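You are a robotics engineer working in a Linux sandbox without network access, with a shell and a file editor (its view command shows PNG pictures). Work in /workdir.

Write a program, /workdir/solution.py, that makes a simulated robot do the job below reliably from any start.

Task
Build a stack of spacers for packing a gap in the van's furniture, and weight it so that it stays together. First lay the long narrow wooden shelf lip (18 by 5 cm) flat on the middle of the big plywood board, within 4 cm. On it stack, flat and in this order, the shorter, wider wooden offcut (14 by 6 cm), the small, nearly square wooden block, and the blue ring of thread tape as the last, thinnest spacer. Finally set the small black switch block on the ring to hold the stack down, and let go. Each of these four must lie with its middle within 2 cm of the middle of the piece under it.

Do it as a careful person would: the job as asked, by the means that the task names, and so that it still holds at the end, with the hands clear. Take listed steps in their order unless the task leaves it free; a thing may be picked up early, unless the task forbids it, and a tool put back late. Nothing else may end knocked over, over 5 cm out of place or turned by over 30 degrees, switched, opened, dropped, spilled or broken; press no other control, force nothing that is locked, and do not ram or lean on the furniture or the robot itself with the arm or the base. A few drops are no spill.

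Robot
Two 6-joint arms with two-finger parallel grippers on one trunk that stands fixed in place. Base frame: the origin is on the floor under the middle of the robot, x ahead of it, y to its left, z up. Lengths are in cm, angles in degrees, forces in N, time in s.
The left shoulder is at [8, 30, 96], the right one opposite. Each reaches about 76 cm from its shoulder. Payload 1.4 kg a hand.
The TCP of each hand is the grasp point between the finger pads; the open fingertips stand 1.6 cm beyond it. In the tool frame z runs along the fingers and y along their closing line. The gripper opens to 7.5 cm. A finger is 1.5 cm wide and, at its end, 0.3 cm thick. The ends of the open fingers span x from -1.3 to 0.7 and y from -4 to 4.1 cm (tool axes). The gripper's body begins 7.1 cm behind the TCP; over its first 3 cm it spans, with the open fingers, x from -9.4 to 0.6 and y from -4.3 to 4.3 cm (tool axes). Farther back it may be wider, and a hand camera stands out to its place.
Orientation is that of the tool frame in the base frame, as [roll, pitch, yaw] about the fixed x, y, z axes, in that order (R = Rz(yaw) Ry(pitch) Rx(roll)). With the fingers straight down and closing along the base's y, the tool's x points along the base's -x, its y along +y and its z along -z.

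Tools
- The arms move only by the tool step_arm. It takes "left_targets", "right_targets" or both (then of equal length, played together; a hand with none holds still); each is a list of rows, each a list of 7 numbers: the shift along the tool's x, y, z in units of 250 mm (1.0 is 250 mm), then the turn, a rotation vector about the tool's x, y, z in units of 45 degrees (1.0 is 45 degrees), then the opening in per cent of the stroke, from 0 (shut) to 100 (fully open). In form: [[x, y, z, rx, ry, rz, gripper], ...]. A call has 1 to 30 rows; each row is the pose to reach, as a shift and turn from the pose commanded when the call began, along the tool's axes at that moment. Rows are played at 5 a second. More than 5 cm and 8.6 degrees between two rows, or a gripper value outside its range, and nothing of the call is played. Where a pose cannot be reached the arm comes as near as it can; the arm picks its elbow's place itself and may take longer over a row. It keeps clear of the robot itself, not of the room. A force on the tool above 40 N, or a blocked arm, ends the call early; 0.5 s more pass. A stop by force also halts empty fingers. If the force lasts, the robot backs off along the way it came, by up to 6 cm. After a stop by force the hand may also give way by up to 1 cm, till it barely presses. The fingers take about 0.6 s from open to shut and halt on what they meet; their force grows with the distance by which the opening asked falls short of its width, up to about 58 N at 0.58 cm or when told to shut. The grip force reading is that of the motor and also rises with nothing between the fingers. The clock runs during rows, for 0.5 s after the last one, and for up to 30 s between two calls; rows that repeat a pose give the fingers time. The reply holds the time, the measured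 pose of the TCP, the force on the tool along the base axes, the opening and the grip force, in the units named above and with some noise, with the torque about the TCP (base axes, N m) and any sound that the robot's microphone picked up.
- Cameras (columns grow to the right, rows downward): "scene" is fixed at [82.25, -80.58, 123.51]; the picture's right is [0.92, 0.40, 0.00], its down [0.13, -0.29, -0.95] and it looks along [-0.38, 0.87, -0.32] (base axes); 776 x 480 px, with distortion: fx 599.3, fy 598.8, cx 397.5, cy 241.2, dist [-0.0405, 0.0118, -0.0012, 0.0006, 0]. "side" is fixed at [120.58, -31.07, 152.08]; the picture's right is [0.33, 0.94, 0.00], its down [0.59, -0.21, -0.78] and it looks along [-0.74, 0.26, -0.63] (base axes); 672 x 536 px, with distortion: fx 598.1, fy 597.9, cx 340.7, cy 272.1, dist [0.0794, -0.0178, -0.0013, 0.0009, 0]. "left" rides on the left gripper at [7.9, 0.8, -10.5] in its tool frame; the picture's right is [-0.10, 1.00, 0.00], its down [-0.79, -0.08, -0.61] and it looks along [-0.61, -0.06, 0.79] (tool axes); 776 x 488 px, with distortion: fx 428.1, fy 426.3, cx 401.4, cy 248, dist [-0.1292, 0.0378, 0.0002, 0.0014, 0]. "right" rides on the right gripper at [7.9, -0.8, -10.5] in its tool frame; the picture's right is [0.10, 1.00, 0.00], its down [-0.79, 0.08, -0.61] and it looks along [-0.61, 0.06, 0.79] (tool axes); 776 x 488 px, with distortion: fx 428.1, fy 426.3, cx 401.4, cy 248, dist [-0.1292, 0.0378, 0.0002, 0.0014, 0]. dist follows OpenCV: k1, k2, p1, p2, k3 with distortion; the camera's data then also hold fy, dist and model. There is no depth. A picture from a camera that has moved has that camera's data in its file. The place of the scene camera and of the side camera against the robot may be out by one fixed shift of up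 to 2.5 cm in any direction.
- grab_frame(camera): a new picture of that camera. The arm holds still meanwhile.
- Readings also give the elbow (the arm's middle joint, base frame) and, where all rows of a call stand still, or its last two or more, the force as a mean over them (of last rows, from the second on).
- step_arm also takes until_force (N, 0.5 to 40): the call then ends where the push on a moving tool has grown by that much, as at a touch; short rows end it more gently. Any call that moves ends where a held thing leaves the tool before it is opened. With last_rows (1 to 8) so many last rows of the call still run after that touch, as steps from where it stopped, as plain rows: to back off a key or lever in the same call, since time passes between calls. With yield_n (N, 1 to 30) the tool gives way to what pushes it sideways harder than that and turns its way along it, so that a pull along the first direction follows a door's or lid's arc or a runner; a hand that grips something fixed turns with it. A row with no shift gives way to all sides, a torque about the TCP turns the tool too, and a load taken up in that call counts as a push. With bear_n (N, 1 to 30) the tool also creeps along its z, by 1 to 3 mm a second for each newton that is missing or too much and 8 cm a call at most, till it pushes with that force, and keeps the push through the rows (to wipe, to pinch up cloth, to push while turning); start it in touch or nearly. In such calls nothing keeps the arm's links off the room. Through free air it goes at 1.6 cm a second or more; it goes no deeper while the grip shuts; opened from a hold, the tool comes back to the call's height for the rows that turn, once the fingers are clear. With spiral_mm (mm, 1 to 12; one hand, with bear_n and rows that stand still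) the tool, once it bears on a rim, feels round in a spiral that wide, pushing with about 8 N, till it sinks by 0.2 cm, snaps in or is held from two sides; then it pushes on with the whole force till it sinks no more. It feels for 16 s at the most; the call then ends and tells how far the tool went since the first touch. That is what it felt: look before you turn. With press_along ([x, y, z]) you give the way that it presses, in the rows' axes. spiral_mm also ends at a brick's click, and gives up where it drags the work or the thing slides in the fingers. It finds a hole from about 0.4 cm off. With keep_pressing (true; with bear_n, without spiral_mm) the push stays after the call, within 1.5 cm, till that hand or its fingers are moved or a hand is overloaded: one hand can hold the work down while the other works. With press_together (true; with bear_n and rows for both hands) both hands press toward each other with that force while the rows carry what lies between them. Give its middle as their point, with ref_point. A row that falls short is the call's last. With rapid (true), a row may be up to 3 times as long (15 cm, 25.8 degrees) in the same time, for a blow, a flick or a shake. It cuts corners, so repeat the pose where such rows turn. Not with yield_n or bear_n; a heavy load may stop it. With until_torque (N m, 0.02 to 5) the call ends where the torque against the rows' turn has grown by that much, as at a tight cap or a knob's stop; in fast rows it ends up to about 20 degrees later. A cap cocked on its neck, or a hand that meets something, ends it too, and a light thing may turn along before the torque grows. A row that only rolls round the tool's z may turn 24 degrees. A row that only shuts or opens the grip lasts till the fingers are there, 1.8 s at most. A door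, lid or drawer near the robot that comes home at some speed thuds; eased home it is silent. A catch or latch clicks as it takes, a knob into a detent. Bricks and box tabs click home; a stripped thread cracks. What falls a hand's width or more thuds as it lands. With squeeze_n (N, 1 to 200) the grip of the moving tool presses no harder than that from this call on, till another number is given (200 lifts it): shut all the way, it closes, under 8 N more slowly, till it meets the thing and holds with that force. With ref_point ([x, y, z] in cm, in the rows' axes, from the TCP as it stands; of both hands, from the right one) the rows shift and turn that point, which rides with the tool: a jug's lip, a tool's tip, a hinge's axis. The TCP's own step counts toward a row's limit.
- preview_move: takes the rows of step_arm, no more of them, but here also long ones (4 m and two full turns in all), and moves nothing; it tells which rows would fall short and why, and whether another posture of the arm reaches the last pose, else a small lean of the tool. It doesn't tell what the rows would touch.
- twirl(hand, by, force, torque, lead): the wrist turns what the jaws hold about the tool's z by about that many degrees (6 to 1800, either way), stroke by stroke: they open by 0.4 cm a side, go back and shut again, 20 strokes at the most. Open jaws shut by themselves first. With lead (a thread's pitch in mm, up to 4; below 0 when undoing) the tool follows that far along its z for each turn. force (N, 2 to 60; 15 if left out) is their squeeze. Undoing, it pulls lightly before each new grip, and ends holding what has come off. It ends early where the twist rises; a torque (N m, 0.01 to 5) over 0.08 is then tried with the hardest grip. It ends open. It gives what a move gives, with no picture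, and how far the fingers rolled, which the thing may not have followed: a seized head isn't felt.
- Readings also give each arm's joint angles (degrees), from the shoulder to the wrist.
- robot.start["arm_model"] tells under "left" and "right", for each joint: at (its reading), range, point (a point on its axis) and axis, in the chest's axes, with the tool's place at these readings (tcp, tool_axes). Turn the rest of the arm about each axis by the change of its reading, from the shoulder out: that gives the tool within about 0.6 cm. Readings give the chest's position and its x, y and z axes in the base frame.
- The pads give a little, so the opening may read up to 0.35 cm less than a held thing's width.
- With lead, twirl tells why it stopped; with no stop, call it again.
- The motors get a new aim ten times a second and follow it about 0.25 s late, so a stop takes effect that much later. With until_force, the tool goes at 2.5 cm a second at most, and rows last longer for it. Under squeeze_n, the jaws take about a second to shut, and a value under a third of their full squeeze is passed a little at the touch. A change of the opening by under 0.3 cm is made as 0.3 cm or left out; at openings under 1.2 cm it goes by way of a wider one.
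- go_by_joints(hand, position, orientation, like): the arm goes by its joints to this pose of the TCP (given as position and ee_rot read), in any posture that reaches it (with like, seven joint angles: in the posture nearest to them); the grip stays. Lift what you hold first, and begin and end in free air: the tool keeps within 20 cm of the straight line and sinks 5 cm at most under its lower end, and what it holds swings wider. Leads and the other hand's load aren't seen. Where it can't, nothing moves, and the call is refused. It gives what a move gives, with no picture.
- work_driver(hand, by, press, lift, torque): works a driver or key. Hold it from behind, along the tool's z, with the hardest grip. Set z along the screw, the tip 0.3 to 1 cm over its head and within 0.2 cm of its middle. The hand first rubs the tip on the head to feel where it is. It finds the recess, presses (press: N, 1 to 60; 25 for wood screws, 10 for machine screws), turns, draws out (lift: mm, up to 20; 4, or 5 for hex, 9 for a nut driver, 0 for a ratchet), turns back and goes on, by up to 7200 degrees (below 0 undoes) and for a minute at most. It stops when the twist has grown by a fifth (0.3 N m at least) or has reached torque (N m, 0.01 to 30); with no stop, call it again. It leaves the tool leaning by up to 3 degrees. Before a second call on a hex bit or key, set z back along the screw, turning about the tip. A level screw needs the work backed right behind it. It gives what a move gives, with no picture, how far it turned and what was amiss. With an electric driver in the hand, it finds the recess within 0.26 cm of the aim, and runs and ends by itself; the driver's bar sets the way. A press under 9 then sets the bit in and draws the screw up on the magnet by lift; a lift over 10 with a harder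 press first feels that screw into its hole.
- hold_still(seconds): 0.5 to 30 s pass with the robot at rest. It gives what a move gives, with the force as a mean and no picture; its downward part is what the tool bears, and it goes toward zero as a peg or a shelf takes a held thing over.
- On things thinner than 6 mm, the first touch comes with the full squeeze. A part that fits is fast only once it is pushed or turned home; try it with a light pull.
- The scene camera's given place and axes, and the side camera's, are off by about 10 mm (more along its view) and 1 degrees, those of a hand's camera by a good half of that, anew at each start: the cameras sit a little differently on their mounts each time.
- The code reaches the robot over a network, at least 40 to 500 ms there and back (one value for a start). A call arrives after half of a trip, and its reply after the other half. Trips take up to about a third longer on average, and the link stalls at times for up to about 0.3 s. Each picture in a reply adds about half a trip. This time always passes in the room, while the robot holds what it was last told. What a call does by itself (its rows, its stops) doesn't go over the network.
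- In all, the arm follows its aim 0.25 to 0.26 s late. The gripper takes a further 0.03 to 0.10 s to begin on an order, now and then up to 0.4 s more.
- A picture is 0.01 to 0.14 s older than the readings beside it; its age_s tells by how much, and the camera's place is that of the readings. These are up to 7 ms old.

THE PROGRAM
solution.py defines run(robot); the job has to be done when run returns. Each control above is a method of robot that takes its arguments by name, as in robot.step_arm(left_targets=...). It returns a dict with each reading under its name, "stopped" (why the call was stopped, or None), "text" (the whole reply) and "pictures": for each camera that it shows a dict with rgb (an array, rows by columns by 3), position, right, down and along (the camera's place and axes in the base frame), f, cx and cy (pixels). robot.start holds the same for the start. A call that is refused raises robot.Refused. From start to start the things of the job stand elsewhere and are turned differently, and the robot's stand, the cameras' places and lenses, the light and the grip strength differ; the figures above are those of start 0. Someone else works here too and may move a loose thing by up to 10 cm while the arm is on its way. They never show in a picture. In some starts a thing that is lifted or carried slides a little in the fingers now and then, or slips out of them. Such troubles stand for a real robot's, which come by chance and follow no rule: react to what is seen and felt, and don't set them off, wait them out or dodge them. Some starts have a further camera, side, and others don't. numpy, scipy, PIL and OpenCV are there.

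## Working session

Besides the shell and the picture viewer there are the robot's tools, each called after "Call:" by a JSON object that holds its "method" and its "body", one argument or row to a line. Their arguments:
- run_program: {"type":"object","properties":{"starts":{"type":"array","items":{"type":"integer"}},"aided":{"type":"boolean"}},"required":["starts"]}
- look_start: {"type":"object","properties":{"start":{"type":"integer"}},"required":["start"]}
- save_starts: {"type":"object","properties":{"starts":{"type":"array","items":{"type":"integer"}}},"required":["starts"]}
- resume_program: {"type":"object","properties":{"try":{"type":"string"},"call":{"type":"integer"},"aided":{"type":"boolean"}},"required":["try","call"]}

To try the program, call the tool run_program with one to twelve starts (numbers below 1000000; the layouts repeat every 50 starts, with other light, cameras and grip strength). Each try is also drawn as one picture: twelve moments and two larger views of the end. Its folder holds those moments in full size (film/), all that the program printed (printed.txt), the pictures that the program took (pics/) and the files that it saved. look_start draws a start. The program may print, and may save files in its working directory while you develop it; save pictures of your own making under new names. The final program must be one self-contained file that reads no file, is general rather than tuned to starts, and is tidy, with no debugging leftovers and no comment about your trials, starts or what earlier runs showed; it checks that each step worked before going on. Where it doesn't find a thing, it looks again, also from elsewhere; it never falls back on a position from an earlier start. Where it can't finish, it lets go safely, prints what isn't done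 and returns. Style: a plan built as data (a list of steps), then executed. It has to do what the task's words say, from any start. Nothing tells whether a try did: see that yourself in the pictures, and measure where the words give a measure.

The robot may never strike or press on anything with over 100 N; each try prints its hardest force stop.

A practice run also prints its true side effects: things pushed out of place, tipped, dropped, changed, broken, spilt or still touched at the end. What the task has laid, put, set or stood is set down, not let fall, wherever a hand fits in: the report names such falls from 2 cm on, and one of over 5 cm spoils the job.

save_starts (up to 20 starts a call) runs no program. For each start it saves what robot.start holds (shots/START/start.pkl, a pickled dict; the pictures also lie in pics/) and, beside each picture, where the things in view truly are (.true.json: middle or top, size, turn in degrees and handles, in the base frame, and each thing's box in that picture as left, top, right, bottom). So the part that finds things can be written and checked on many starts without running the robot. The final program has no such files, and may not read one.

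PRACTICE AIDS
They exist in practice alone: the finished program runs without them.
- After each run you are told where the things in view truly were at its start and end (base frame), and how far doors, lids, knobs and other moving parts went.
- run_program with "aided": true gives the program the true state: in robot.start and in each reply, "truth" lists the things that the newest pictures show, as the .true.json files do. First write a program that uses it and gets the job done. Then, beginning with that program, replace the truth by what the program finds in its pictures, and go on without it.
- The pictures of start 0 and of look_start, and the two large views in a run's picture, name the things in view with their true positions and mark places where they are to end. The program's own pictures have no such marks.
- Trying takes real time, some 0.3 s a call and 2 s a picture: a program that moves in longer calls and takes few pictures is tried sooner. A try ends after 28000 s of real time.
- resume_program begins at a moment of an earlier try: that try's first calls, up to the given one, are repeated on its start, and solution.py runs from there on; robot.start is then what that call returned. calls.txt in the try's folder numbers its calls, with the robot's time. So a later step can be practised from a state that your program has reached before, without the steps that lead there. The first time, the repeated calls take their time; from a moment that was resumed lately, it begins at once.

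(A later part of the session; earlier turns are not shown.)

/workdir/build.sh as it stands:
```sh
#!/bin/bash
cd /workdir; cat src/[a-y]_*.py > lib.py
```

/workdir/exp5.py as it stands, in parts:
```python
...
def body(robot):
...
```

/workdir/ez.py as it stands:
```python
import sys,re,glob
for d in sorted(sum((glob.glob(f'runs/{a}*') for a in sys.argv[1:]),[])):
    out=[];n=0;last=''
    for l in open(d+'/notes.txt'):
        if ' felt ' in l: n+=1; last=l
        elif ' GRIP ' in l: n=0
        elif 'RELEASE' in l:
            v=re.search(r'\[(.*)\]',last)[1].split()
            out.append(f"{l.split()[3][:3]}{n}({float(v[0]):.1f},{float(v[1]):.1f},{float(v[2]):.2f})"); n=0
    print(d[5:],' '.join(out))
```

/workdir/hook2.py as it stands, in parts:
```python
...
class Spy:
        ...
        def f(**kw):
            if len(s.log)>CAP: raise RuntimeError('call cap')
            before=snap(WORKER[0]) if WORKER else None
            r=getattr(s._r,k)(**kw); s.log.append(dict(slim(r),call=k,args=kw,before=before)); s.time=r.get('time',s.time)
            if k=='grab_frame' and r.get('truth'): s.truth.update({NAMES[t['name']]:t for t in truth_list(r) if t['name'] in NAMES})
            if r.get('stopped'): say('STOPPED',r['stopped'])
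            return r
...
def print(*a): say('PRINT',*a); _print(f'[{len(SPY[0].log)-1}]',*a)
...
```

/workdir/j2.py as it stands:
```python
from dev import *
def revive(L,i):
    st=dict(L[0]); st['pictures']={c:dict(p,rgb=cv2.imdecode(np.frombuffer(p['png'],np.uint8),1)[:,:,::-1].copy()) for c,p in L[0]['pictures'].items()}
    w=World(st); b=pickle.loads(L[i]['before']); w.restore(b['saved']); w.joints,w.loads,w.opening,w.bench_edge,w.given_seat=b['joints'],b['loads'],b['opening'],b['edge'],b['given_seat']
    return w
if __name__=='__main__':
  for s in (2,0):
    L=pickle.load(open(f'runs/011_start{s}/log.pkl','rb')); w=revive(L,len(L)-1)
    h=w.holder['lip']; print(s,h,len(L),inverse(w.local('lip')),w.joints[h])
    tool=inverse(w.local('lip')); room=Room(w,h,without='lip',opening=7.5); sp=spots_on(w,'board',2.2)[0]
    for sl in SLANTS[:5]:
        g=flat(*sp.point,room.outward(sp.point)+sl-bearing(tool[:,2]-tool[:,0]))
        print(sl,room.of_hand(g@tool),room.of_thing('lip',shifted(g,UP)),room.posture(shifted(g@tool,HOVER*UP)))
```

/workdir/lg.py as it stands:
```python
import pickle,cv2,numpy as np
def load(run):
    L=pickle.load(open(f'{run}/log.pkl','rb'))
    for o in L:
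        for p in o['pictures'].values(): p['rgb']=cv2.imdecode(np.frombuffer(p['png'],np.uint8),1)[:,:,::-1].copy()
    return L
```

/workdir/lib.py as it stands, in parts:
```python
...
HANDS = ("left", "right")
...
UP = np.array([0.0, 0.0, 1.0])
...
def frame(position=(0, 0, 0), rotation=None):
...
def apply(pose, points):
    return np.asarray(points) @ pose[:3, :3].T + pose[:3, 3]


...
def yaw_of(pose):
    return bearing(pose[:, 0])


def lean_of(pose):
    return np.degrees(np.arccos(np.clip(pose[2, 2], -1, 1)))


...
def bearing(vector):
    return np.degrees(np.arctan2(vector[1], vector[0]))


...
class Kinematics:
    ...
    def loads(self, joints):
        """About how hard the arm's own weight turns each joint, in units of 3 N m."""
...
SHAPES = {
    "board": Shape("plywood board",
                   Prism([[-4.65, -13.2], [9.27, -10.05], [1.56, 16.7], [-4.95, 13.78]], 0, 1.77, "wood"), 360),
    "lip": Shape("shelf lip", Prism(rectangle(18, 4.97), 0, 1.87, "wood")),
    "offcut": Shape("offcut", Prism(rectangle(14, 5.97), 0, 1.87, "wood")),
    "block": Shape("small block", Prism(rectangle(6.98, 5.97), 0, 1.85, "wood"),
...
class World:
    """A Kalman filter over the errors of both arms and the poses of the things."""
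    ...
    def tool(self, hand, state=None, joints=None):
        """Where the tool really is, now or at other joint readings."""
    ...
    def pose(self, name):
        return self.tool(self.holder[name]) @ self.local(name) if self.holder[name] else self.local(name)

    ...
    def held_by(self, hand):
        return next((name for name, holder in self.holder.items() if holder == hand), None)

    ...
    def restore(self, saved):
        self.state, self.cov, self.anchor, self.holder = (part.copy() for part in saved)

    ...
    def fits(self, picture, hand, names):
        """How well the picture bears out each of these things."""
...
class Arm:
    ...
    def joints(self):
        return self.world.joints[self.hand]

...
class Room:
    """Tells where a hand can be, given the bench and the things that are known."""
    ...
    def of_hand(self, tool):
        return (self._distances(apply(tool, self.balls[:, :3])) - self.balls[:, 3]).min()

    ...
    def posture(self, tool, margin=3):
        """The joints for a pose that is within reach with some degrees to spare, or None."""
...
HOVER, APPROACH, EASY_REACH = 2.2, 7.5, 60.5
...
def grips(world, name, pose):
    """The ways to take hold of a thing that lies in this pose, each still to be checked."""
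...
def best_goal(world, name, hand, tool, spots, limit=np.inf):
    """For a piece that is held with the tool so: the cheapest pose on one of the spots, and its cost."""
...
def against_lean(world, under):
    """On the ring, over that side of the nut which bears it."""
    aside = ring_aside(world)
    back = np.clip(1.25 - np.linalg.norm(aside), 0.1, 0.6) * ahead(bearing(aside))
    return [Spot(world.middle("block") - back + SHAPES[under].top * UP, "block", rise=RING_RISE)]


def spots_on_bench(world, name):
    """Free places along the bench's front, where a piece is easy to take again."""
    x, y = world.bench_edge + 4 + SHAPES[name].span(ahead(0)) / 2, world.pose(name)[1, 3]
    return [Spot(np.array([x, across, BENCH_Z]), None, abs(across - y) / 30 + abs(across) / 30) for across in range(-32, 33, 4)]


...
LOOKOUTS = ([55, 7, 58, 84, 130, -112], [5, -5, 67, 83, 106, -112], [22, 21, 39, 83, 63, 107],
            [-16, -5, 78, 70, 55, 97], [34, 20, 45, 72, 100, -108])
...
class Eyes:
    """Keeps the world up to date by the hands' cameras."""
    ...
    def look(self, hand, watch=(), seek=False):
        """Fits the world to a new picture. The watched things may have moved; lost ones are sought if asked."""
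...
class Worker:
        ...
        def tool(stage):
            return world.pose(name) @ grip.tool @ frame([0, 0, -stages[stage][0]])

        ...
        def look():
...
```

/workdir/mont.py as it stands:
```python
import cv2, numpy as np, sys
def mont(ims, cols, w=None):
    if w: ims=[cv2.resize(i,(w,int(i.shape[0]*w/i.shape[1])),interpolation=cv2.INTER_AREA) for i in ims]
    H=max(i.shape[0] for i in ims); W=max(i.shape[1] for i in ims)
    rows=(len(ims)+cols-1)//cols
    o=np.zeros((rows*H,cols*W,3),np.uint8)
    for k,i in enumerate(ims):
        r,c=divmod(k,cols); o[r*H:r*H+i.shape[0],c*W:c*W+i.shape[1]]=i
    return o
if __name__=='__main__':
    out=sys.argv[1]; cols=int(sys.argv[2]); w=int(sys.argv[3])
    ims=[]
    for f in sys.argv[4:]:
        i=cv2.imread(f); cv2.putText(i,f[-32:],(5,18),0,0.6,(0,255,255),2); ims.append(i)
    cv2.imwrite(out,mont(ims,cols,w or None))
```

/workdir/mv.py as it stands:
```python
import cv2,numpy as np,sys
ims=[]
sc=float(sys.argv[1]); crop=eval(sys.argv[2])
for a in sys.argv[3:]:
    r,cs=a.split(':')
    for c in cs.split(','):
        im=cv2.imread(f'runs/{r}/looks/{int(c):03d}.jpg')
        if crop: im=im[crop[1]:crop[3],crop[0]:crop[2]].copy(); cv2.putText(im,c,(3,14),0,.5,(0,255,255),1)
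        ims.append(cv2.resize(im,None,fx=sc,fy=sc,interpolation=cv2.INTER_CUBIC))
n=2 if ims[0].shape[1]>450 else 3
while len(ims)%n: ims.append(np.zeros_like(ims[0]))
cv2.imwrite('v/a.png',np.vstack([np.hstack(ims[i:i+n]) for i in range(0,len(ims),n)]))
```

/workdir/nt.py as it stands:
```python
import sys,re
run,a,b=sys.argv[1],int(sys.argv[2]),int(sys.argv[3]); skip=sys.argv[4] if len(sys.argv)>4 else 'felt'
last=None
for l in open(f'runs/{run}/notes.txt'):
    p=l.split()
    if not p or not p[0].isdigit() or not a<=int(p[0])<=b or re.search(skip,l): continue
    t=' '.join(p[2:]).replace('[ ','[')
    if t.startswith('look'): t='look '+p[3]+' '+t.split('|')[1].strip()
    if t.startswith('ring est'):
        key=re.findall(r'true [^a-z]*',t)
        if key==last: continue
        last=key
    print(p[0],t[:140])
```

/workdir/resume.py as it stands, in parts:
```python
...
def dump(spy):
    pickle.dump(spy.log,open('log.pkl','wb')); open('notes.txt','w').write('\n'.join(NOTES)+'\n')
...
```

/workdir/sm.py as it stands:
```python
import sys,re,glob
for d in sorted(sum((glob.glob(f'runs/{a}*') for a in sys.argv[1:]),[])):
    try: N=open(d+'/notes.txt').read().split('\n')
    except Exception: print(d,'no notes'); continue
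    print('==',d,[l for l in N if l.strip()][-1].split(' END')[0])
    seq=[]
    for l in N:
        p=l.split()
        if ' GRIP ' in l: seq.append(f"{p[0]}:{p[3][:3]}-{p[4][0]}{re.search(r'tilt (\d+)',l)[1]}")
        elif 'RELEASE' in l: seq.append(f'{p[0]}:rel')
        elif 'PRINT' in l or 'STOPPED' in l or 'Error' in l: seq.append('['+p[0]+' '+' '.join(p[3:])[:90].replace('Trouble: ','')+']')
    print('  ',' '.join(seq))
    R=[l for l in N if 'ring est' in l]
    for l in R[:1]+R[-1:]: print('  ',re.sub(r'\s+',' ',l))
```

```bash
cd /workdir; python3 sm.py 022_start20 022_start21 022_start22 022_start26 022_start24| cut -c1-700; python3 ez.py 022_; python3 nt.py 022_start21 168 178 | cut -c1-140;  python3 nt.py 022_start20 200 224 | cut -c1-140; python3 nt.py 022_start22 96 132 | cut -c1-140
```

```text
== runs/022_start20 250 482s
   [19 the shelf lip has been moved] 51:lip-l39 [69 the plywood board is no longer where it was] 98:rel 102:off-r49 132:rel 136:blo-r55 164:rel 168:rin-l55 195:rel 199:swi-l58 [213 the fingers missed the switch block] 218:swi-l58 244:rel
   199 383s ring est [0.23 0.72] 18 true [0.3 0.7] 18
   248 474s ring est [0.24 0.69] 1 true [0.3 0.7] 0 switch est [-0.04 -0.65] true [-0.3 -0.4] 0
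== runs/022_start21 178 289s
   15:lip-l43 [27 the shelf lip is no longer where it was] 31:lip-l52 60:rel 64:off-r43 92:rel 96:blo-r46 128:rel 132:rin-l46 172:rel [176 the switch block is out of reach] [176 the switch block is out of reach] [176 the switch block is out of reach] [176 the switch block is out of reach] [178 Not done: the tape ring on the small block] [178 Not done: the switch block on the tape ring]
   176 283s ring est [-0.08 0.84] 18 true [0. 0.9] 18
   176 283s ring est [-0.08 0.84] 18 true [0. 0.9] 18
== runs/022_start22 194 317s
   14:lip-l55 46:rel 50:off-r43 78:rel 82:blo-r46 [107 the offcut is no longer where it was] [120 the offcut is no longer where it was] 135:rel 139:rin-r49 161:rel 165:swi-r52 187:rel
   165 271s ring est [0.26 0.82] 17 true [0.3 0.9] 17
   191 309s ring est [0.19 0.67] 2 true [0.2 0.7] 0 switch est [-0.03 -0.44] true [ 0. -0.4] 0
== runs/022_start24 264 602s
   14:lip-l39 [21 the shelf lip is no longer where it was] 46:lip-l34 [60 stopped in row 9 (left hand): the held thing left the tool; the commanded pose is now the ] [60 the left arm was stopped: stopped in row 9 (left hand): the held thing left the t] [61 the shelf lip has slipped out of the fingers] 66:lip-l46 [80 stopped in row 9 (left hand): the held thing left the tool; the commanded pose is now the ] [80 the left arm was stopped: stopped in row 9 (left hand): the held thing left the t] [81 the shelf lip has slipped out of the fingers] 86:lip-l46 114:rel 118:off-r46 150:rel 166:blo-r46 190:rel 194:rin-r52 221:rel 225:swi-r52 258:rel
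   225 529s ring est [0.12 0.99] 17 true [0.3 1.1] 17
   262 594s ring est [0.16 1.01] 2 true [0.3 1.1] 0 switch est [ 0.21 -0.4 ] true [ 0.3 -0.3] 1
== runs/022_start26 243 436s
   [19 the shelf lip has been moved] 34:lip-l43 63:rel 67:off-r49 95:rel 99:blo-l55 [128 the place for the small block has been moved] 136:rel 140:off-r49 [145 the offcut has been moved] 145:blo-r52 168:rel 172:rin-l58 197:rel 201:swi-l61 [209 the switch block is no longer where it was] [210 the left arm has no free way] 214:swi-l61 237:rel
   201 355s ring est [0.12 0.93] 18 true [0.3 0.8] 18
   241 429s ring est [0.1 0.8] 4 true [0.2 0.7] 0 switch est [ 0.03 -0.54] true [ 0.1 -0.6] 1
022_start17 lip3(-0.1,0.1,0.02) off3(0.2,0.1,0.06) blo7(0.2,0.2,0.08) rin4(0.1,-0.1,0.00) swi5(-0.0,0.1,0.03)
022_start18 lip6(0.0,0.1,0.16) off3(0.2,-0.0,0.05) blo3(0.2,-0.1,0.10) rin3(0.2,-0.1,0.04) swi9(0.1,-0.0,0.09)
022_start19 lip5(0.2,0.3,0.03) off5(-0.0,0.1,0.14) blo3(0.2,0.0,0.05) rin5(-0.1,0.0,0.11) swi4(0.0,0.2,0.09) swi3(0.2,0.1,0.07)
022_start20 lip6(-0.0,0.1,0.09) off3(-0.2,0.1,-0.20) blo3(-0.1,-0.0,0.02) rin5(0.1,-0.0,0.11) swi7(0.1,0.0,0.02)
022_start21 lip3(0.1,0.0,0.04) off6(0.0,0.1,0.07) blo3(-0.0,0.1,0.12) rin12(-0.1,0.1,0.10)
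022_start22 lip7(0.4,-0.1,0.11) off3(0.2,-0.0,0.03) blo3(0.1,0.1,0.09) rin3(0.1,-0.0,0.03) swi3(0.2,0.2,0.08)
022_start23 lip7(-0.1,-0.1,0.15) off3(0.2,0.2,0.04) blo3(0.0,-0.0,0.10) rin7(0.2,0.1,0.07) swi3(0.2,0.1,0.10)
022_start24 lip3(0.3,-0.1,0.11) off4(0.1,-0.0,0.05) blo3(0.2,0.2,0.10) rin4(0.0,0.1,0.03) swi10(0.3,0.1,0.06)
022_start25 lip3(0.1,0.0,0.06) off3(-0.1,0.0,0.08) blo3(0.2,0.0,0.11) rin3(0.1,-0.0,-0.01) swi4(0.1,0.1,0.07)
022_start26 lip3(0.0,0.0,0.13) off3(-0.1,-0.0,0.08) blo3(-0.0,0.1,0.00) blo3(-0.0,0.2,0.07) rin3(-0.0,0.1,-0.02) swi4(0.2,-0.0,0.10)
170 look l rin=24/24 blo=36/47 N41/47 swi=3/7 N3/7
170 seen ring [0.08 -0.01 0.3 ] lean 0.1 true [56.7 4.5] 98.7 tilt 0
172 look l rin=23/24 blo=38/45 N38/45 swi=3/7 N4/7
172 seen ring [-0.1 0.11 0.1 ] lean 0.7 true [56.5 4.7] 98.5 tilt 1
172 RELEASE ring left
176 look l rin=28/30 blo=28/30
176 ring est [-0.08 0.84] 18 true [0. 0.9] 18
176 PRINT Trouble: the switch block is out of reach
176 PRINT Trouble: the switch block is out of reach
176 PRINT Trouble: the switch block is out of reach
176 PRINT Trouble: the switch block is out of reach
178 PRINT Not done: the tape ring on the small block
178 PRINT Not done: the switch block on the tape ring
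178 END block [56.19 3.85 95.6 ] lean 0.0
178 END ring [56.12 4.46 98.34] lean 18.0
178 END switch [81.77 -55.72 90. ] lean 0.0
178 END board [55.45 3.18 89.99] lean 0.1
178 END offcut [56.09 3.71 93.7 ] lean 0.1
178 END lip [56.2 3.78 91.8 ] lean 0.1
202 look l swi=16/23 N12/21
202 ring est [0.23 0.72] 18 true [0.3 0.7] 18
202 lineup 7.5 [-0.08 -0.04 0.06] 0.4
205 look l swi=16/20 N15/20
205 lineup 3.2 [-0.36 -0.22 0.01] 0.5
207 look l off=10/18 N13/18 swi=13/20 N14/22
207 lineup 3.2 [-0.03 0.05 -0.08] 0.3
210 look l swi=14/25 N13/21
210 lineup 0 [-0.02 -0.06 -0.1 ] 0.2
212 gripped switch 0.00 of 5.48
213 PRINT Trouble: the fingers missed the switch block
218 look l swi=3/8 N4/8
218 GRIP switch left at [55.4 5.9 90. ] yaw 63 hd -27 tilt 58 short 0.8 edge 46.5
221 look l swi=21/23
221 lineup 7.5 [0. 0.01 0.05] 0.3
224 look l swi=19/20
224 lineup 3.2 [0.07 0.01 -0.01] 0.3
97 look r blo=35/47 S34/45
101 look r blo=39/47 S39/46 off=8/11 N7/30
101 seen block [-0.27 -0.25 0.9 ] lean 1.2 true [61.9 -6.6] 96.3 tilt 1
104 look r blo=38/47 S38/46 off=5/12 N9/11
104 seen block [0.06 0.04 1.8 ] lean 0.4 true [62.1 -6.3] 97.3 tilt 0
107 look r blo=38/47 S37/46 off=8/31 N7/32 DOUBT ['offcut']
107 PRINT Trouble: the offcut is no longer where it was
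112 look l off=17/17
118 look r blo=38/47 S39/46 off=10/12
118 seen block [-0.13 0.07 2.03] lean 0.4 true [61.9 -6.3] 97.5 tilt 0
120 look r blo=38/47 S36/46 off=4/12 N7/30 DOUBT ['offcut']
120 PRINT Trouble: the offcut is no longer where it was
125 look l off=16/16
131 look r blo=40/47 S41/46 off=10/11
131 seen block [-0.18 0.18 1.91] lean 0.8 true [61.9 -6.2] 97.4 tilt 1
```

```bash
cd /workdir; cat > j12.py <<'E'
from j2 import *
L=pickle.load(open('runs/022_start21/log.pkl','rb')); w=revive(L,177); name='switch'; pose=w.pose(name); print(pose[:3,3],yaw_of(pose),w.bench_edge)
spots=against_lean(w,'ring')
rooms={h:Room(w,h,opening=7.5) for h in HANDS}
for g in sorted(grips(w,name,pose),key=lambda g:(g.hand,round(bearing(g.tool[:,2])))):
    r=rooms[g.hand]; t=pose@g.tool
    j=r.posture(t); a=r.posture(t@frame([0,0,-APPROACH]),margin=5)
    print(g.hand[0],f'hd {bearing(t[:,2]):.0f} tilt {180-lean_of(t):.0f} room {min(r.of_hand(t@frame([0,0,-b])) for b in (0,1.5,3,5)):.2f}',None if j is None else j.round(),None if a is None else a.round(), f'{best_goal(w,name,g.hand,g.tool,spots)[1]:.1f} {best_goal(w,name,g.hand,g.tool,spots_on_bench(w,name))[1]:.1f}')
E
OMP_NUM_THREADS=1 python3 j12.py
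```

```text
[ 81.77 -55.72  90.  ] -0.9676284455985565 36.90000000000002
l hd -91 tilt 43 room 0.80 None None inf 1.9
l hd -91 tilt 39 room 0.80 None None inf 1.9
l hd -91 tilt 46 room 0.80 None None 0.9 1.9
l hd -91 tilt 49 room 0.77 None None 0.0 1.9
l hd -91 tilt 34 room 0.80 None None inf 1.9
l hd -91 tilt 52 room -0.02 None None 0.0 1.9
l hd -91 tilt 55 room -0.82 None None 0.0 1.9
l hd -91 tilt 28 room 0.80 None None inf 1.9
l hd -91 tilt 58 room -1.62 None None 0.0 1.9
l hd -91 tilt 61 room -2.42 None None 0.0 1.9
l hd -91 tilt 65 room -3.48 None None 0.0 1.9
l hd -1 tilt 43 room 0.80 None None inf 1.9
l hd -1 tilt 39 room 0.80 None None inf 1.9
l hd -1 tilt 46 room 0.80 None None 1.0 1.9
l hd -1 tilt 49 room 0.77 None None 0.1 1.9
l hd -1 tilt 34 room 0.80 None None inf 1.9
l hd -1 tilt 52 room -0.02 None None 0.1 1.9
l hd -1 tilt 55 room -0.82 None None 0.1 1.9
l hd -1 tilt 28 room 0.80 None None inf 1.9
l hd -1 tilt 58 room -1.62 None None 0.1 1.9
l hd -1 tilt 61 room -2.42 None None 0.1 1.9
l hd -1 tilt 65 room -3.48 None None 0.1 1.9
r hd -91 tilt 43 room 0.80 None None inf 1.9
r hd -91 tilt 39 room 0.80 None None inf 1.9
r hd -91 tilt 46 room 0.80 None None inf 1.9
r hd -91 tilt 49 room 0.77 None None 0.9 1.9
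r hd -91 tilt 34 room 0.80 None None inf 1.9
r hd -91 tilt 52 room -0.02 None None 0.0 1.9
r hd -91 tilt 55 room -0.82 None None 0.0 1.9
r hd -91 tilt 28 room 0.80 None None inf 1.9
r hd -91 tilt 58 room -1.62 None None 0.0 1.9
r hd -91 tilt 61 room -2.42 None None 0.0 1.9
r hd -91 tilt 65 room -3.48 None None 0.0 1.9
r hd -1 tilt 43 room 0.80 None None inf 1.9
r hd -1 tilt 39 room 0.80 None None inf 1.9
r hd -1 tilt 46 room 0.80 None None inf 1.9
r hd -1 tilt 49 room 0.77 None None 0.9 1.9
r hd -1 tilt 34 room 0.80 None None inf 1.9
r hd -1 tilt 52 room -0.02 None None 0.0 1.9
r hd -1 tilt 55 room -0.82 None None 0.0 1.9
r hd -1 tilt 28 room 0.80 None None inf 1.9
r hd -1 tilt 58 room -1.62 None None 0.0 1.9
r hd -1 tilt 61 room -2.42 None None 0.0 1.9
r hd -1 tilt 65 room -3.48 None None 0.0 1.9
```

```bash
cd /workdir; python3 nt.py 022_start26 112 146 | cut -c1-140; python3 nt.py 022_start26 201 215 | cut -c1-140; python3 mv.py 0.8 "None" 022_start22:104,107 022_start26:125,128 022_start20:205 022_start21:14 2>&1 | tail -1; ls 022_start21/looks runs/022_start21/looks 2>/dev/null | head -8 | tr '\n' ' '; ls runs/022_start26/looks | tr '\n' ' ' | cut -c200-400
```

```text
113 look l blo=31/35 N31/35
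113 lineup 0 [-0.3 -0.11 -0.08] 0.6
116 look l blo=31/35 N31/35
116 lineup 0 [-0.3 -0.11 0.01] 0.6
119 look l blo=28/34 N29/33
119 lineup 0 [-0.11 -0.03 -0.02] 0.2
121 gripped block 6.92 of 6.98
124 look l blo=29/33 S30/42
128 look l blo=29/33 S30/33 off=40/80 N35/57 boa=15/34 N12/25
128 PRINT Trouble: the place for the small block has been moved
132 look l blo=29/33 S30/33 off=11/21 N10/22
132 seen block [0.03 -0.07 2.85] lean 0.2 true [53.9 -7.9] 92.8 tilt 0
134 look l blo=30/33 S30/33 off=8/20 N11/20
134 seen block [0.04 0.03 0.74] lean 0.0 true [53.9 -7.9] 90.7 tilt 0
136 look l blo=29/33 S36/41 off=8/16 N8/16
136 seen block [-0.04 0.14 0. ] lean 0.6 true [53.8 -7.8] 90.0 tilt 0
136 RELEASE block left
140 look l off=13/23 N15/22 blo=48/51
140 GRIP offcut right at [66.83 1.37 93.67] yaw 41 hd 41 tilt 49 short 5.8 edge 46.2
145 look r off=9/28 N23/34
145 PRINT Trouble: the offcut has been moved
145 GRIP block right at [53.67 -7.9 90. ] yaw 51 hd 51 tilt 52 short 2.6 edge 46.2
201 look l rin=25/26 blo=31/36 N31/36
201 ring est [0.12 0.93] 18 true [0.3 0.8] 18
201 GRIP switch left at [53.03 16.96 89.99] yaw 90 hd -0 tilt 61 short 0.9 edge 46.2
204 look l swi=16/17
204 lineup 7.5 [0.06 0.08 0.05] 0.4
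206 look l swi=18/20
206 lineup 3.2 [0.06 -0.2 -0.02] 0.3
209 look l swi=10/23 N11/23 DOUBT ['switch']
209 PRINT Trouble: the switch block is no longer where it was
210 PRINT Trouble: the left arm has no free way
214 look l swi=7/7
214 GRIP switch left at [53.02 16.96 89.99] yaw 90 hd -0 tilt 61 short 0.9 edge 46.1

runs/022_start21/looks: 003.jpg 006.jpg 009.jpg 015.jpg 021.jpg 024.jpg 027.jpg  099.jpg 104.jpg 107.jpg 110.jpg 113.jpg 116.jpg 119.jpg 124.jpg 128.jpg 132.jpg 134.jpg 136.jpg 140.jpg 145.jpg 148.jpg 151.jpg 154.jpg 159.jpg 163.jpg 166.jpg 168.jpg 172.jpg 177.jpg 180.jpg 183.jpg 
```

```bash
cd /workdir; python3 mv.py 0.8 "None" 022_start22:107 022_start26:128,209 022_start20:205 022_start21:9,15
```

```text
(no output)
```

View /workdir/v/a.png

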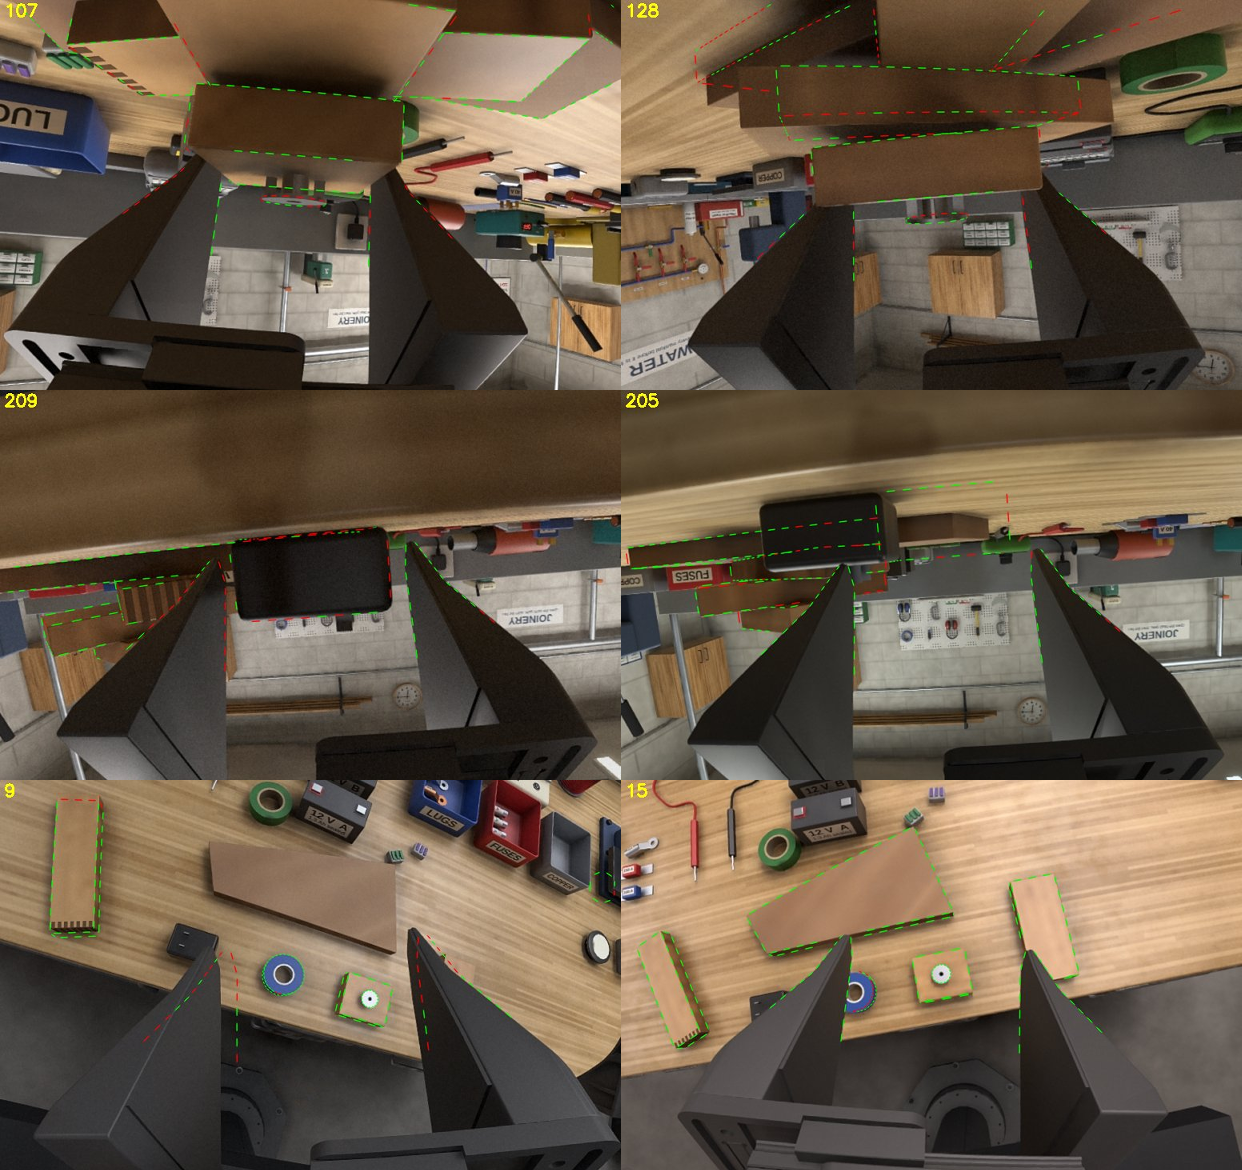

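```bash
cd /workdir; cat dev.py | head -20; cat > rp.py <<'E'
"""replay logged looks with the present lib; usage rp.py OUT PREFIX... ; env ONLY=seek|near"""
import sys,os,glob,pickle,re,time
import numpy as np,cv2
import lib
from lib import *
np.set_printoptions(precision=2,suppress=True,linewidth=200)
NAMES={'plywood offcut':'board','shelf lip':'lip','bamboo offcut':'offcut','mounting block':'block','thread tape':'ring','switch block':'switch'}
UNDER={'lip':['board'],'offcut':['lip'],'block':['offcut'],'ring':['block'],'switch':['block','ring']}
def dec(p): return dict(p,rgb=cv2.imdecode(np.frombuffer(p['png'],np.uint8),1)[:,:,::-1].copy())
class Fake:
    def __init__(s,r): s.r=r
    def grab_frame(s,camera): return {'pictures':{camera:dec(s.r['pictures'][camera])}}
class Run:
    def __init__(s,d):
        s.d=d=d if '/' in d else 'runs/'+d; s.L=L=pickle.load(open(d+'/log.pkl','rb'))
        st=dict(L[0]); st['pictures']={c:dec(p) for c,p in L[0]['pictures'].items()}; s.w=World(st)
        s.watch={}; cur=[]
        for l in open(d+'/notes.txt'):
            p=l.split()
            if len(p)<3 or not p[0].isdigit(): continue
            if p[2]=='GRIP': cur=[p[3]]
            elif p[2]=='gripped': cur=('first',p[3])
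            elif p[2]=='RELEASE': cur=('last',p[3])
            elif p[2]=='look':
                if type(cur) is tuple:
                    s.watch[int(p[0])]=[] if cur[0]=='first' else UNDER[cur[1]]+[cur[1]]; cur=UNDER[cur[1]] if cur[0]=='first' else []
                else: s.watch[int(p[0])]=cur
    def setup(s,i):
        w=s.w; b=pickle.loads(s.L[i]['before']); w.restore(b['saved']); w.joints,w.loads,w.opening,w.bench_edge,w.given_seat=b['joints'],b['loads'],b['opening'],b['edge'],b['given_seat']
        e=Eyes(Fake(s.L[i]),w); e.seated,e.doubted=b['seated'],b['doubted']; h=s.L[i]['args']['camera']; w.random=np.random.default_rng(i)
        seek=min(abs(w.joints[h]-np.array(j)).max() for j in LOOKOUTS)<4
        return e,w,h,([] if seek else s.watch.get(i,[])),seek
    def truth(s,i): return {NAMES[t['name']]:t for t in s.L[i].get('truth',[]) if t['name'] in NAMES}
def err(w,n,T):
    if n not in w.anchor or n not in T: return None
    m=apply(w.pose(n),SHAPES[n].body.high/2*UP)
    return float(np.linalg.norm((m-T[n]['centre'])[:2]))
def one(d):
    R=Run(d); out=[]
    for i,r in enumerate(R.L):
        if r['call']!='grab_frame': continue
        e,w,h,watch,seek=R.setup(i); T=R.truth(i)
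        if os.environ.get('ONLY','seek' if seek else 'near')!=('seek' if seek else 'near'): continue
        pre={n:err(w,n,T) for n in SHAPES}; pd=set(e.doubted); last={}
        lib.note=lambda kind,k,*a:last.update(pic=a[1]) if kind=='look' else None
        t=time.time(); e.look(h,watch=watch,seek=seek); f=w.fits(last['pic'],h,list(w.anchor))
        out.append(dict(run=d[5:],i=i,seek=seek,watch=watch,load=w.held_by(h),pre=pre,post={n:err(w,n,T) for n in SHAPES},known=set(w.anchor),pd=pd,d=set(e.doubted),fits={n:(x.whole,x.due,x.met) for n,x in f.items()},
           lean={n:(lean_of(w.pose(n)),T[n]['tilt']) for n in w.anchor if n in T},seated=h in e.seated,t=time.time()-t))
    return out
if __name__=='__main__':
    from multiprocessing import Pool
    cv2.setNumThreads(1)
    ds=sorted(sum((glob.glob(f'runs/{a}*') for a in sys.argv[2:]),[]))
    pickle.dump(sum(Pool(2).map(one,ds,1),[]),open(sys.argv[1],'wb'))
E
cat > rs.py <<'E'
import sys,pickle,numpy as np
O=pickle.load(open(sys.argv[1],'rb')); print(len(O),'looks',f"{sum(o['t'] for o in O):.0f}s",'unseated',sum(not o['seated'] for o in O))
S=lambda o,n:'%.0f/%.0f'%o['fits'][n][:0:-1] if n in o['fits'] else '-'
G={k:[] for k in ('false doubt','missed move','wrong','lean')}
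for o in O:
    tag=o['run'][1:].replace('_start','.')+':'+str(o['i'])
    for n,e in o['post'].items():
        p=o['pre'][n]
        if n in o['d'] and n not in o['pd'] and p is not None and p<1.2: G['false doubt'].append(f'{tag} {n[:3]} {S(o,n)}')
        if e is not None and e>1.5 and n not in o['d']:
            if p is not None and p>1.5:
                if n in o['watch']: G['missed move'].append(f'{tag} {n[:3]} {e:.1f} {S(o,n)}')
            else: G['wrong'].append(f'{tag} {n[:3]} {e:.1f} {S(o,n)}')
        if n in o['lean'] and (n in o['watch'] or n==o['load']) and abs(np.subtract(*o['lean'][n]))>4 and n not in o['d']: G['lean'].append(f"{tag} {n[:3]} {o['lean'][n][0]:.0f}v{o['lean'][n][1]}")
for k,v in G.items(): print(k,len(v),'|',', '.join(v[:40]))
for n in ('board','lip','offcut','block','ring','switch'):
    sh=[o['fits'][n][2]/o['fits'][n][1] for o in O if n in o['watch'] and n in o['fits'] and o['fits'][n][1]>6 and (o['post'][n] or 0)<1.2]
    hs=[o['fits'][n][2]/o['fits'][n][1] for o in O if n==o['load'] and o['fits'][n][1]>6]
    fd=sum(o['seek'] and n in o['known'] and o['pre'][n] is None and o['post'][n] is not None and o['post'][n]<1.5 for o in O)
    print(n,'watched',np.percentile(sh,[1,5,25,50]).round(2) if sh else '','held',np.percentile(hs,[1,5,25,50]).round(2) if hs else '','found',fd)
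E
./build.sh; cp lib.py lib_022.py; (time OMP_NUM_THREADS=1 python3 rp.py r0.pkl 021_ 022_) 2>&1 | tail -4; python3 rs.py r0.pkl
```

```text
from lib import *
import pickle,glob,sys,time
from lg import load
from mont import mont
np.set_printoptions(precision=2,suppress=True,linewidth=220)
NAMES={'plywood offcut':'board','shelf lip':'lip','bamboo offcut':'offcut','mounting block':'block','thread tape':'ring','switch block':'switch'}
def truth_of(o):
    T=o['truth'] if isinstance(o['truth'],list) else o['truth']['things']
    return {NAMES[t['name']]:flat(t['centre'][0],t['centre'][1],t['foot_top_z'][0],t['yaw']-(42 if NAMES[t['name']]=='board' else 0)) for t in T if t['name'] in NAMES}
def draw(w,pic,hand,names=None,s=1,text=''):
    im=cv2.resize(pic.rgb[:,:,::-1].astype(np.uint8),None,fx=s,fy=s,interpolation=cv2.INTER_CUBIC)
    names=names or list(w.anchor)+['fingers']
    st=w._strokes(pic,hand,names)
    if len(st.owner):
        a,b=w._pixels(pic,hand,st,np.array([st.a,st.b]),w.state); n,off,cl,wo=w._measure(pic,hand,st,2.5)
        for p,q,o,c,k in zip(a,b,off,cl,wo):
            if k>0: cv2.line(im,tuple((((p*.75+q*.25)+.5)*s*16-8).astype(int).tolist()),tuple((((p*.25+q*.75)+.5)*s*16-8).astype(int).tolist()),(0,255,0) if abs(o)<1.5 and c>.3 else (0,0,255),1,cv2.LINE_AA,4)
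    cs=cv2.findContours(cv2.resize(pic.hidden,None,fx=s,fy=s),cv2.RETR_EXTERNAL,cv2.CHAIN_APPROX_SIMPLE)[0]; cv2.drawContours(im,cs,-1,(120,60,0),1)
    cv2.putText(im,text,(5,20),0,.6,(0,255,255),2)
    return im

real	6m57.846s
user	12m33.381s
sys	0m14.666s
1038 looks 810s unseated 408
false doubt 6 | 22.20:69 boa 7/37, 22.22:107 off 7/14, 22.22:120 off 2/12, 22.23:83 lip 12/29, 22.26:128 off 26/80, 22.26:209 swi 6/23
missed move 6 | 22.20:202 swi 5.4 16/23, 22.20:205 swi 5.3 16/20, 22.20:207 swi 5.3 13/20, 22.20:210 swi 6.6 14/25, 22.21:21 lip 5.5 15/24, 22.26:140 off 3.7 13/23
wrong 15 | 22.17:9 lip 1.6 33/33, 22.17:9 rin 1.7 10/11, 22.17:9 swi 1.5 6/6, 22.19:9 off 2.3 22/22, 22.20:9 lip 4.9 27/28, 22.21:9 lip 2.2 31/34, 22.21:9 blo 1.6 20/20, 22.21:9 rin 1.5 10/11, 22.21:9 swi 1.7 5/5, 22.26:9 boa 2.7 42/42, 22.26:9 off 2.8 18/18, 22.26:9 blo 2.3 18/18, 22.26:9 rin 2.2 10/11, 22.26:9 swi 2.2 7/7, 22.26:14 lip 1.7 23/23
lean 19 | 21.10:183 rin 0v7, 21.12:155 rin 2v8, 21.12:159 rin 0v6, 21.12:162 rin 0v6, 21.16:175 swi 9v1, 21.16:177 swi 0v9, 21.16:179 swi 0v10, 21.16:181 swi 2v8, 22.19:182 swi 9v0, 22.19:185 swi 12v0, 22.19:188 swi 12v0, 22.19:191 swi 12v0, 22.19:196 swi 14v1, 22.19:200 swi 1v12, 22.19:202 swi 0v12, 22.19:204 swi 1v12, 22.23:197 rin 0v6, 22.26:231 swi 0v6, 22.26:234 swi 0v6
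board watched [0.58 0.8  0.89 0.93] held  found 17
lip watched [0.67 0.79 0.9  0.94] held [0.74 0.79 0.87 0.94] found 30
offcut watched [0.42 0.75 0.91 0.95] held [0.86 0.92 0.96 0.98] found 16
block watched [0.69 0.78 0.85 0.89] held [0.78 0.79 0.84 0.88] found 16
ring watched [0.79 0.86 0.92 0.96] held [0.78 0.85 0.94 0.98] found 14
switch watched [0.51 0.72 0.87 0.93] held [0.68 0.76 0.86 0.94] found 15
```

```bash
cd /workdir; python3 - <<'E'
import pickle,collections
O=pickle.load(open('r0.pkl','rb')); R=collections.defaultdict(str)
import re,glob
for d in sorted(glob.glob('runs/02[12]_*')):
    s={'l':'','r':''}
    for l in open(d+'/notes.txt'):
        p=l.split()
        if len(p)>4 and p[2]=='look': s[p[3]]+='*' if p[4]=='*' else '.'
    print(d[5:],s['l'],s['r'])
E
python3 nt.py 022_start19 172 210 'felt|lineup|ring est'| cut -c1-120; python3 mv.py 1.5 "(190,60,610,340)" 022_start19:182,185 021_start16:175,177; cp v/a.png v/b.png;  python3 mv.py 0.55 None 022_start20:69 022_start21:21 022_start23:83
```

```text
021_start10 .................................................... ************.
021_start11 ........................... .............................
021_start12 ********************************************* ...........
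021_start13 ************************** ************...................
021_start14 ******************************** **....................
021_start15 ................................ ********************
021_start16 ............. ......................................
021_start6 ********************.............................. ...............
022_start17 ****************** ....................................
022_start18 *********** .....................................
022_start19 ************* ************************************************
022_start20 .......................................... ***********************
022_start21 ***......................... ......................
022_start22 *************** ........................................
022_start23 ***************** ******************..............................
022_start24 **....................... .........................................
022_start25 **................... ..............................
022_start26 *********************************************** ********************
172 look r swi=12/13 rin=24/28 N24/28 T24/28 blo=6/8 N7/7
172 seen switch [-0.05 -0. 3.38] lean 0.7 true [59.8 -2.1] 103.3 tilt 1
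175 look r swi=13/13 rin=25/27 blo=22/27 N21/27
175 seen switch [-0.21 -0.02 1.29] lean 0.4 true [59.7 -2.1] 101.2 tilt 0
178 look r swi=11/13 S11/14 rin=21/21 blo=29/31
178 seen switch [0.03 0.18 0.09] lean 1.6 true [60. -1.8] 99.9 tilt 2
178 RELEASE switch right
182 look r swi=15/22 N14/20 T17/18 rin=14/16 N15/16 T16/17 blo=16/19 N16/19
182 GRIP switch right at [59.58 -2.32 99.71] yaw 119 hd 28 tilt 52 short 0.9 edge 41.7
185 look r swi=10/16 N12/17 T16/16
188 look r swi=13/15 N17/19 T16/16
191 look r swi=13/17 N11/17 T14/17 rin=9/20 N16/21 T19/21
193 gripped switch 5.43 of 5.48
196 look r swi=13/14 rin=10/24 N10/23 T21/22
200 look r swi=14/14 rin=20/20 blo=12/15 N12/15 boa=7/7
200 seen switch [-0.03 -0.28 2.58] lean 0.7 true [59.7 -2.2] 102.4 tilt 12
202 look r swi=14/14 rin=20/20 blo=26/30 N26/30
202 seen switch [-0.06 -0.16 1.4 ] lean 0.3 true [59.7 -2.1] 101.2 tilt 12
204 look r swi=7/7 rin=23/28 N26/28 T23/28 blo=43/45
204 seen switch [0.18 0.07 0.07] lean 1.1 true [59.9 -1.9] 99.9 tilt 12
204 RELEASE switch right
208 look r swi=14/18 N16/18 T14/18 rin=6/18 N14/17 T16/17 blo=24/24
210 END board [60.55 -2.09 89.96] lean 0.0
210 END lip [59.9 -1.71 91.78] lean 0.0
210 END ring [59.83 -0.86 98.42] lean 0.1
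210 END switch [59.76 -2.22 99.91] lean 0.0
210 END block [59.7 -1.86 95.58] lean 0.0
210 END offcut [59.57 -1.7 93.67] lean 0.0
```

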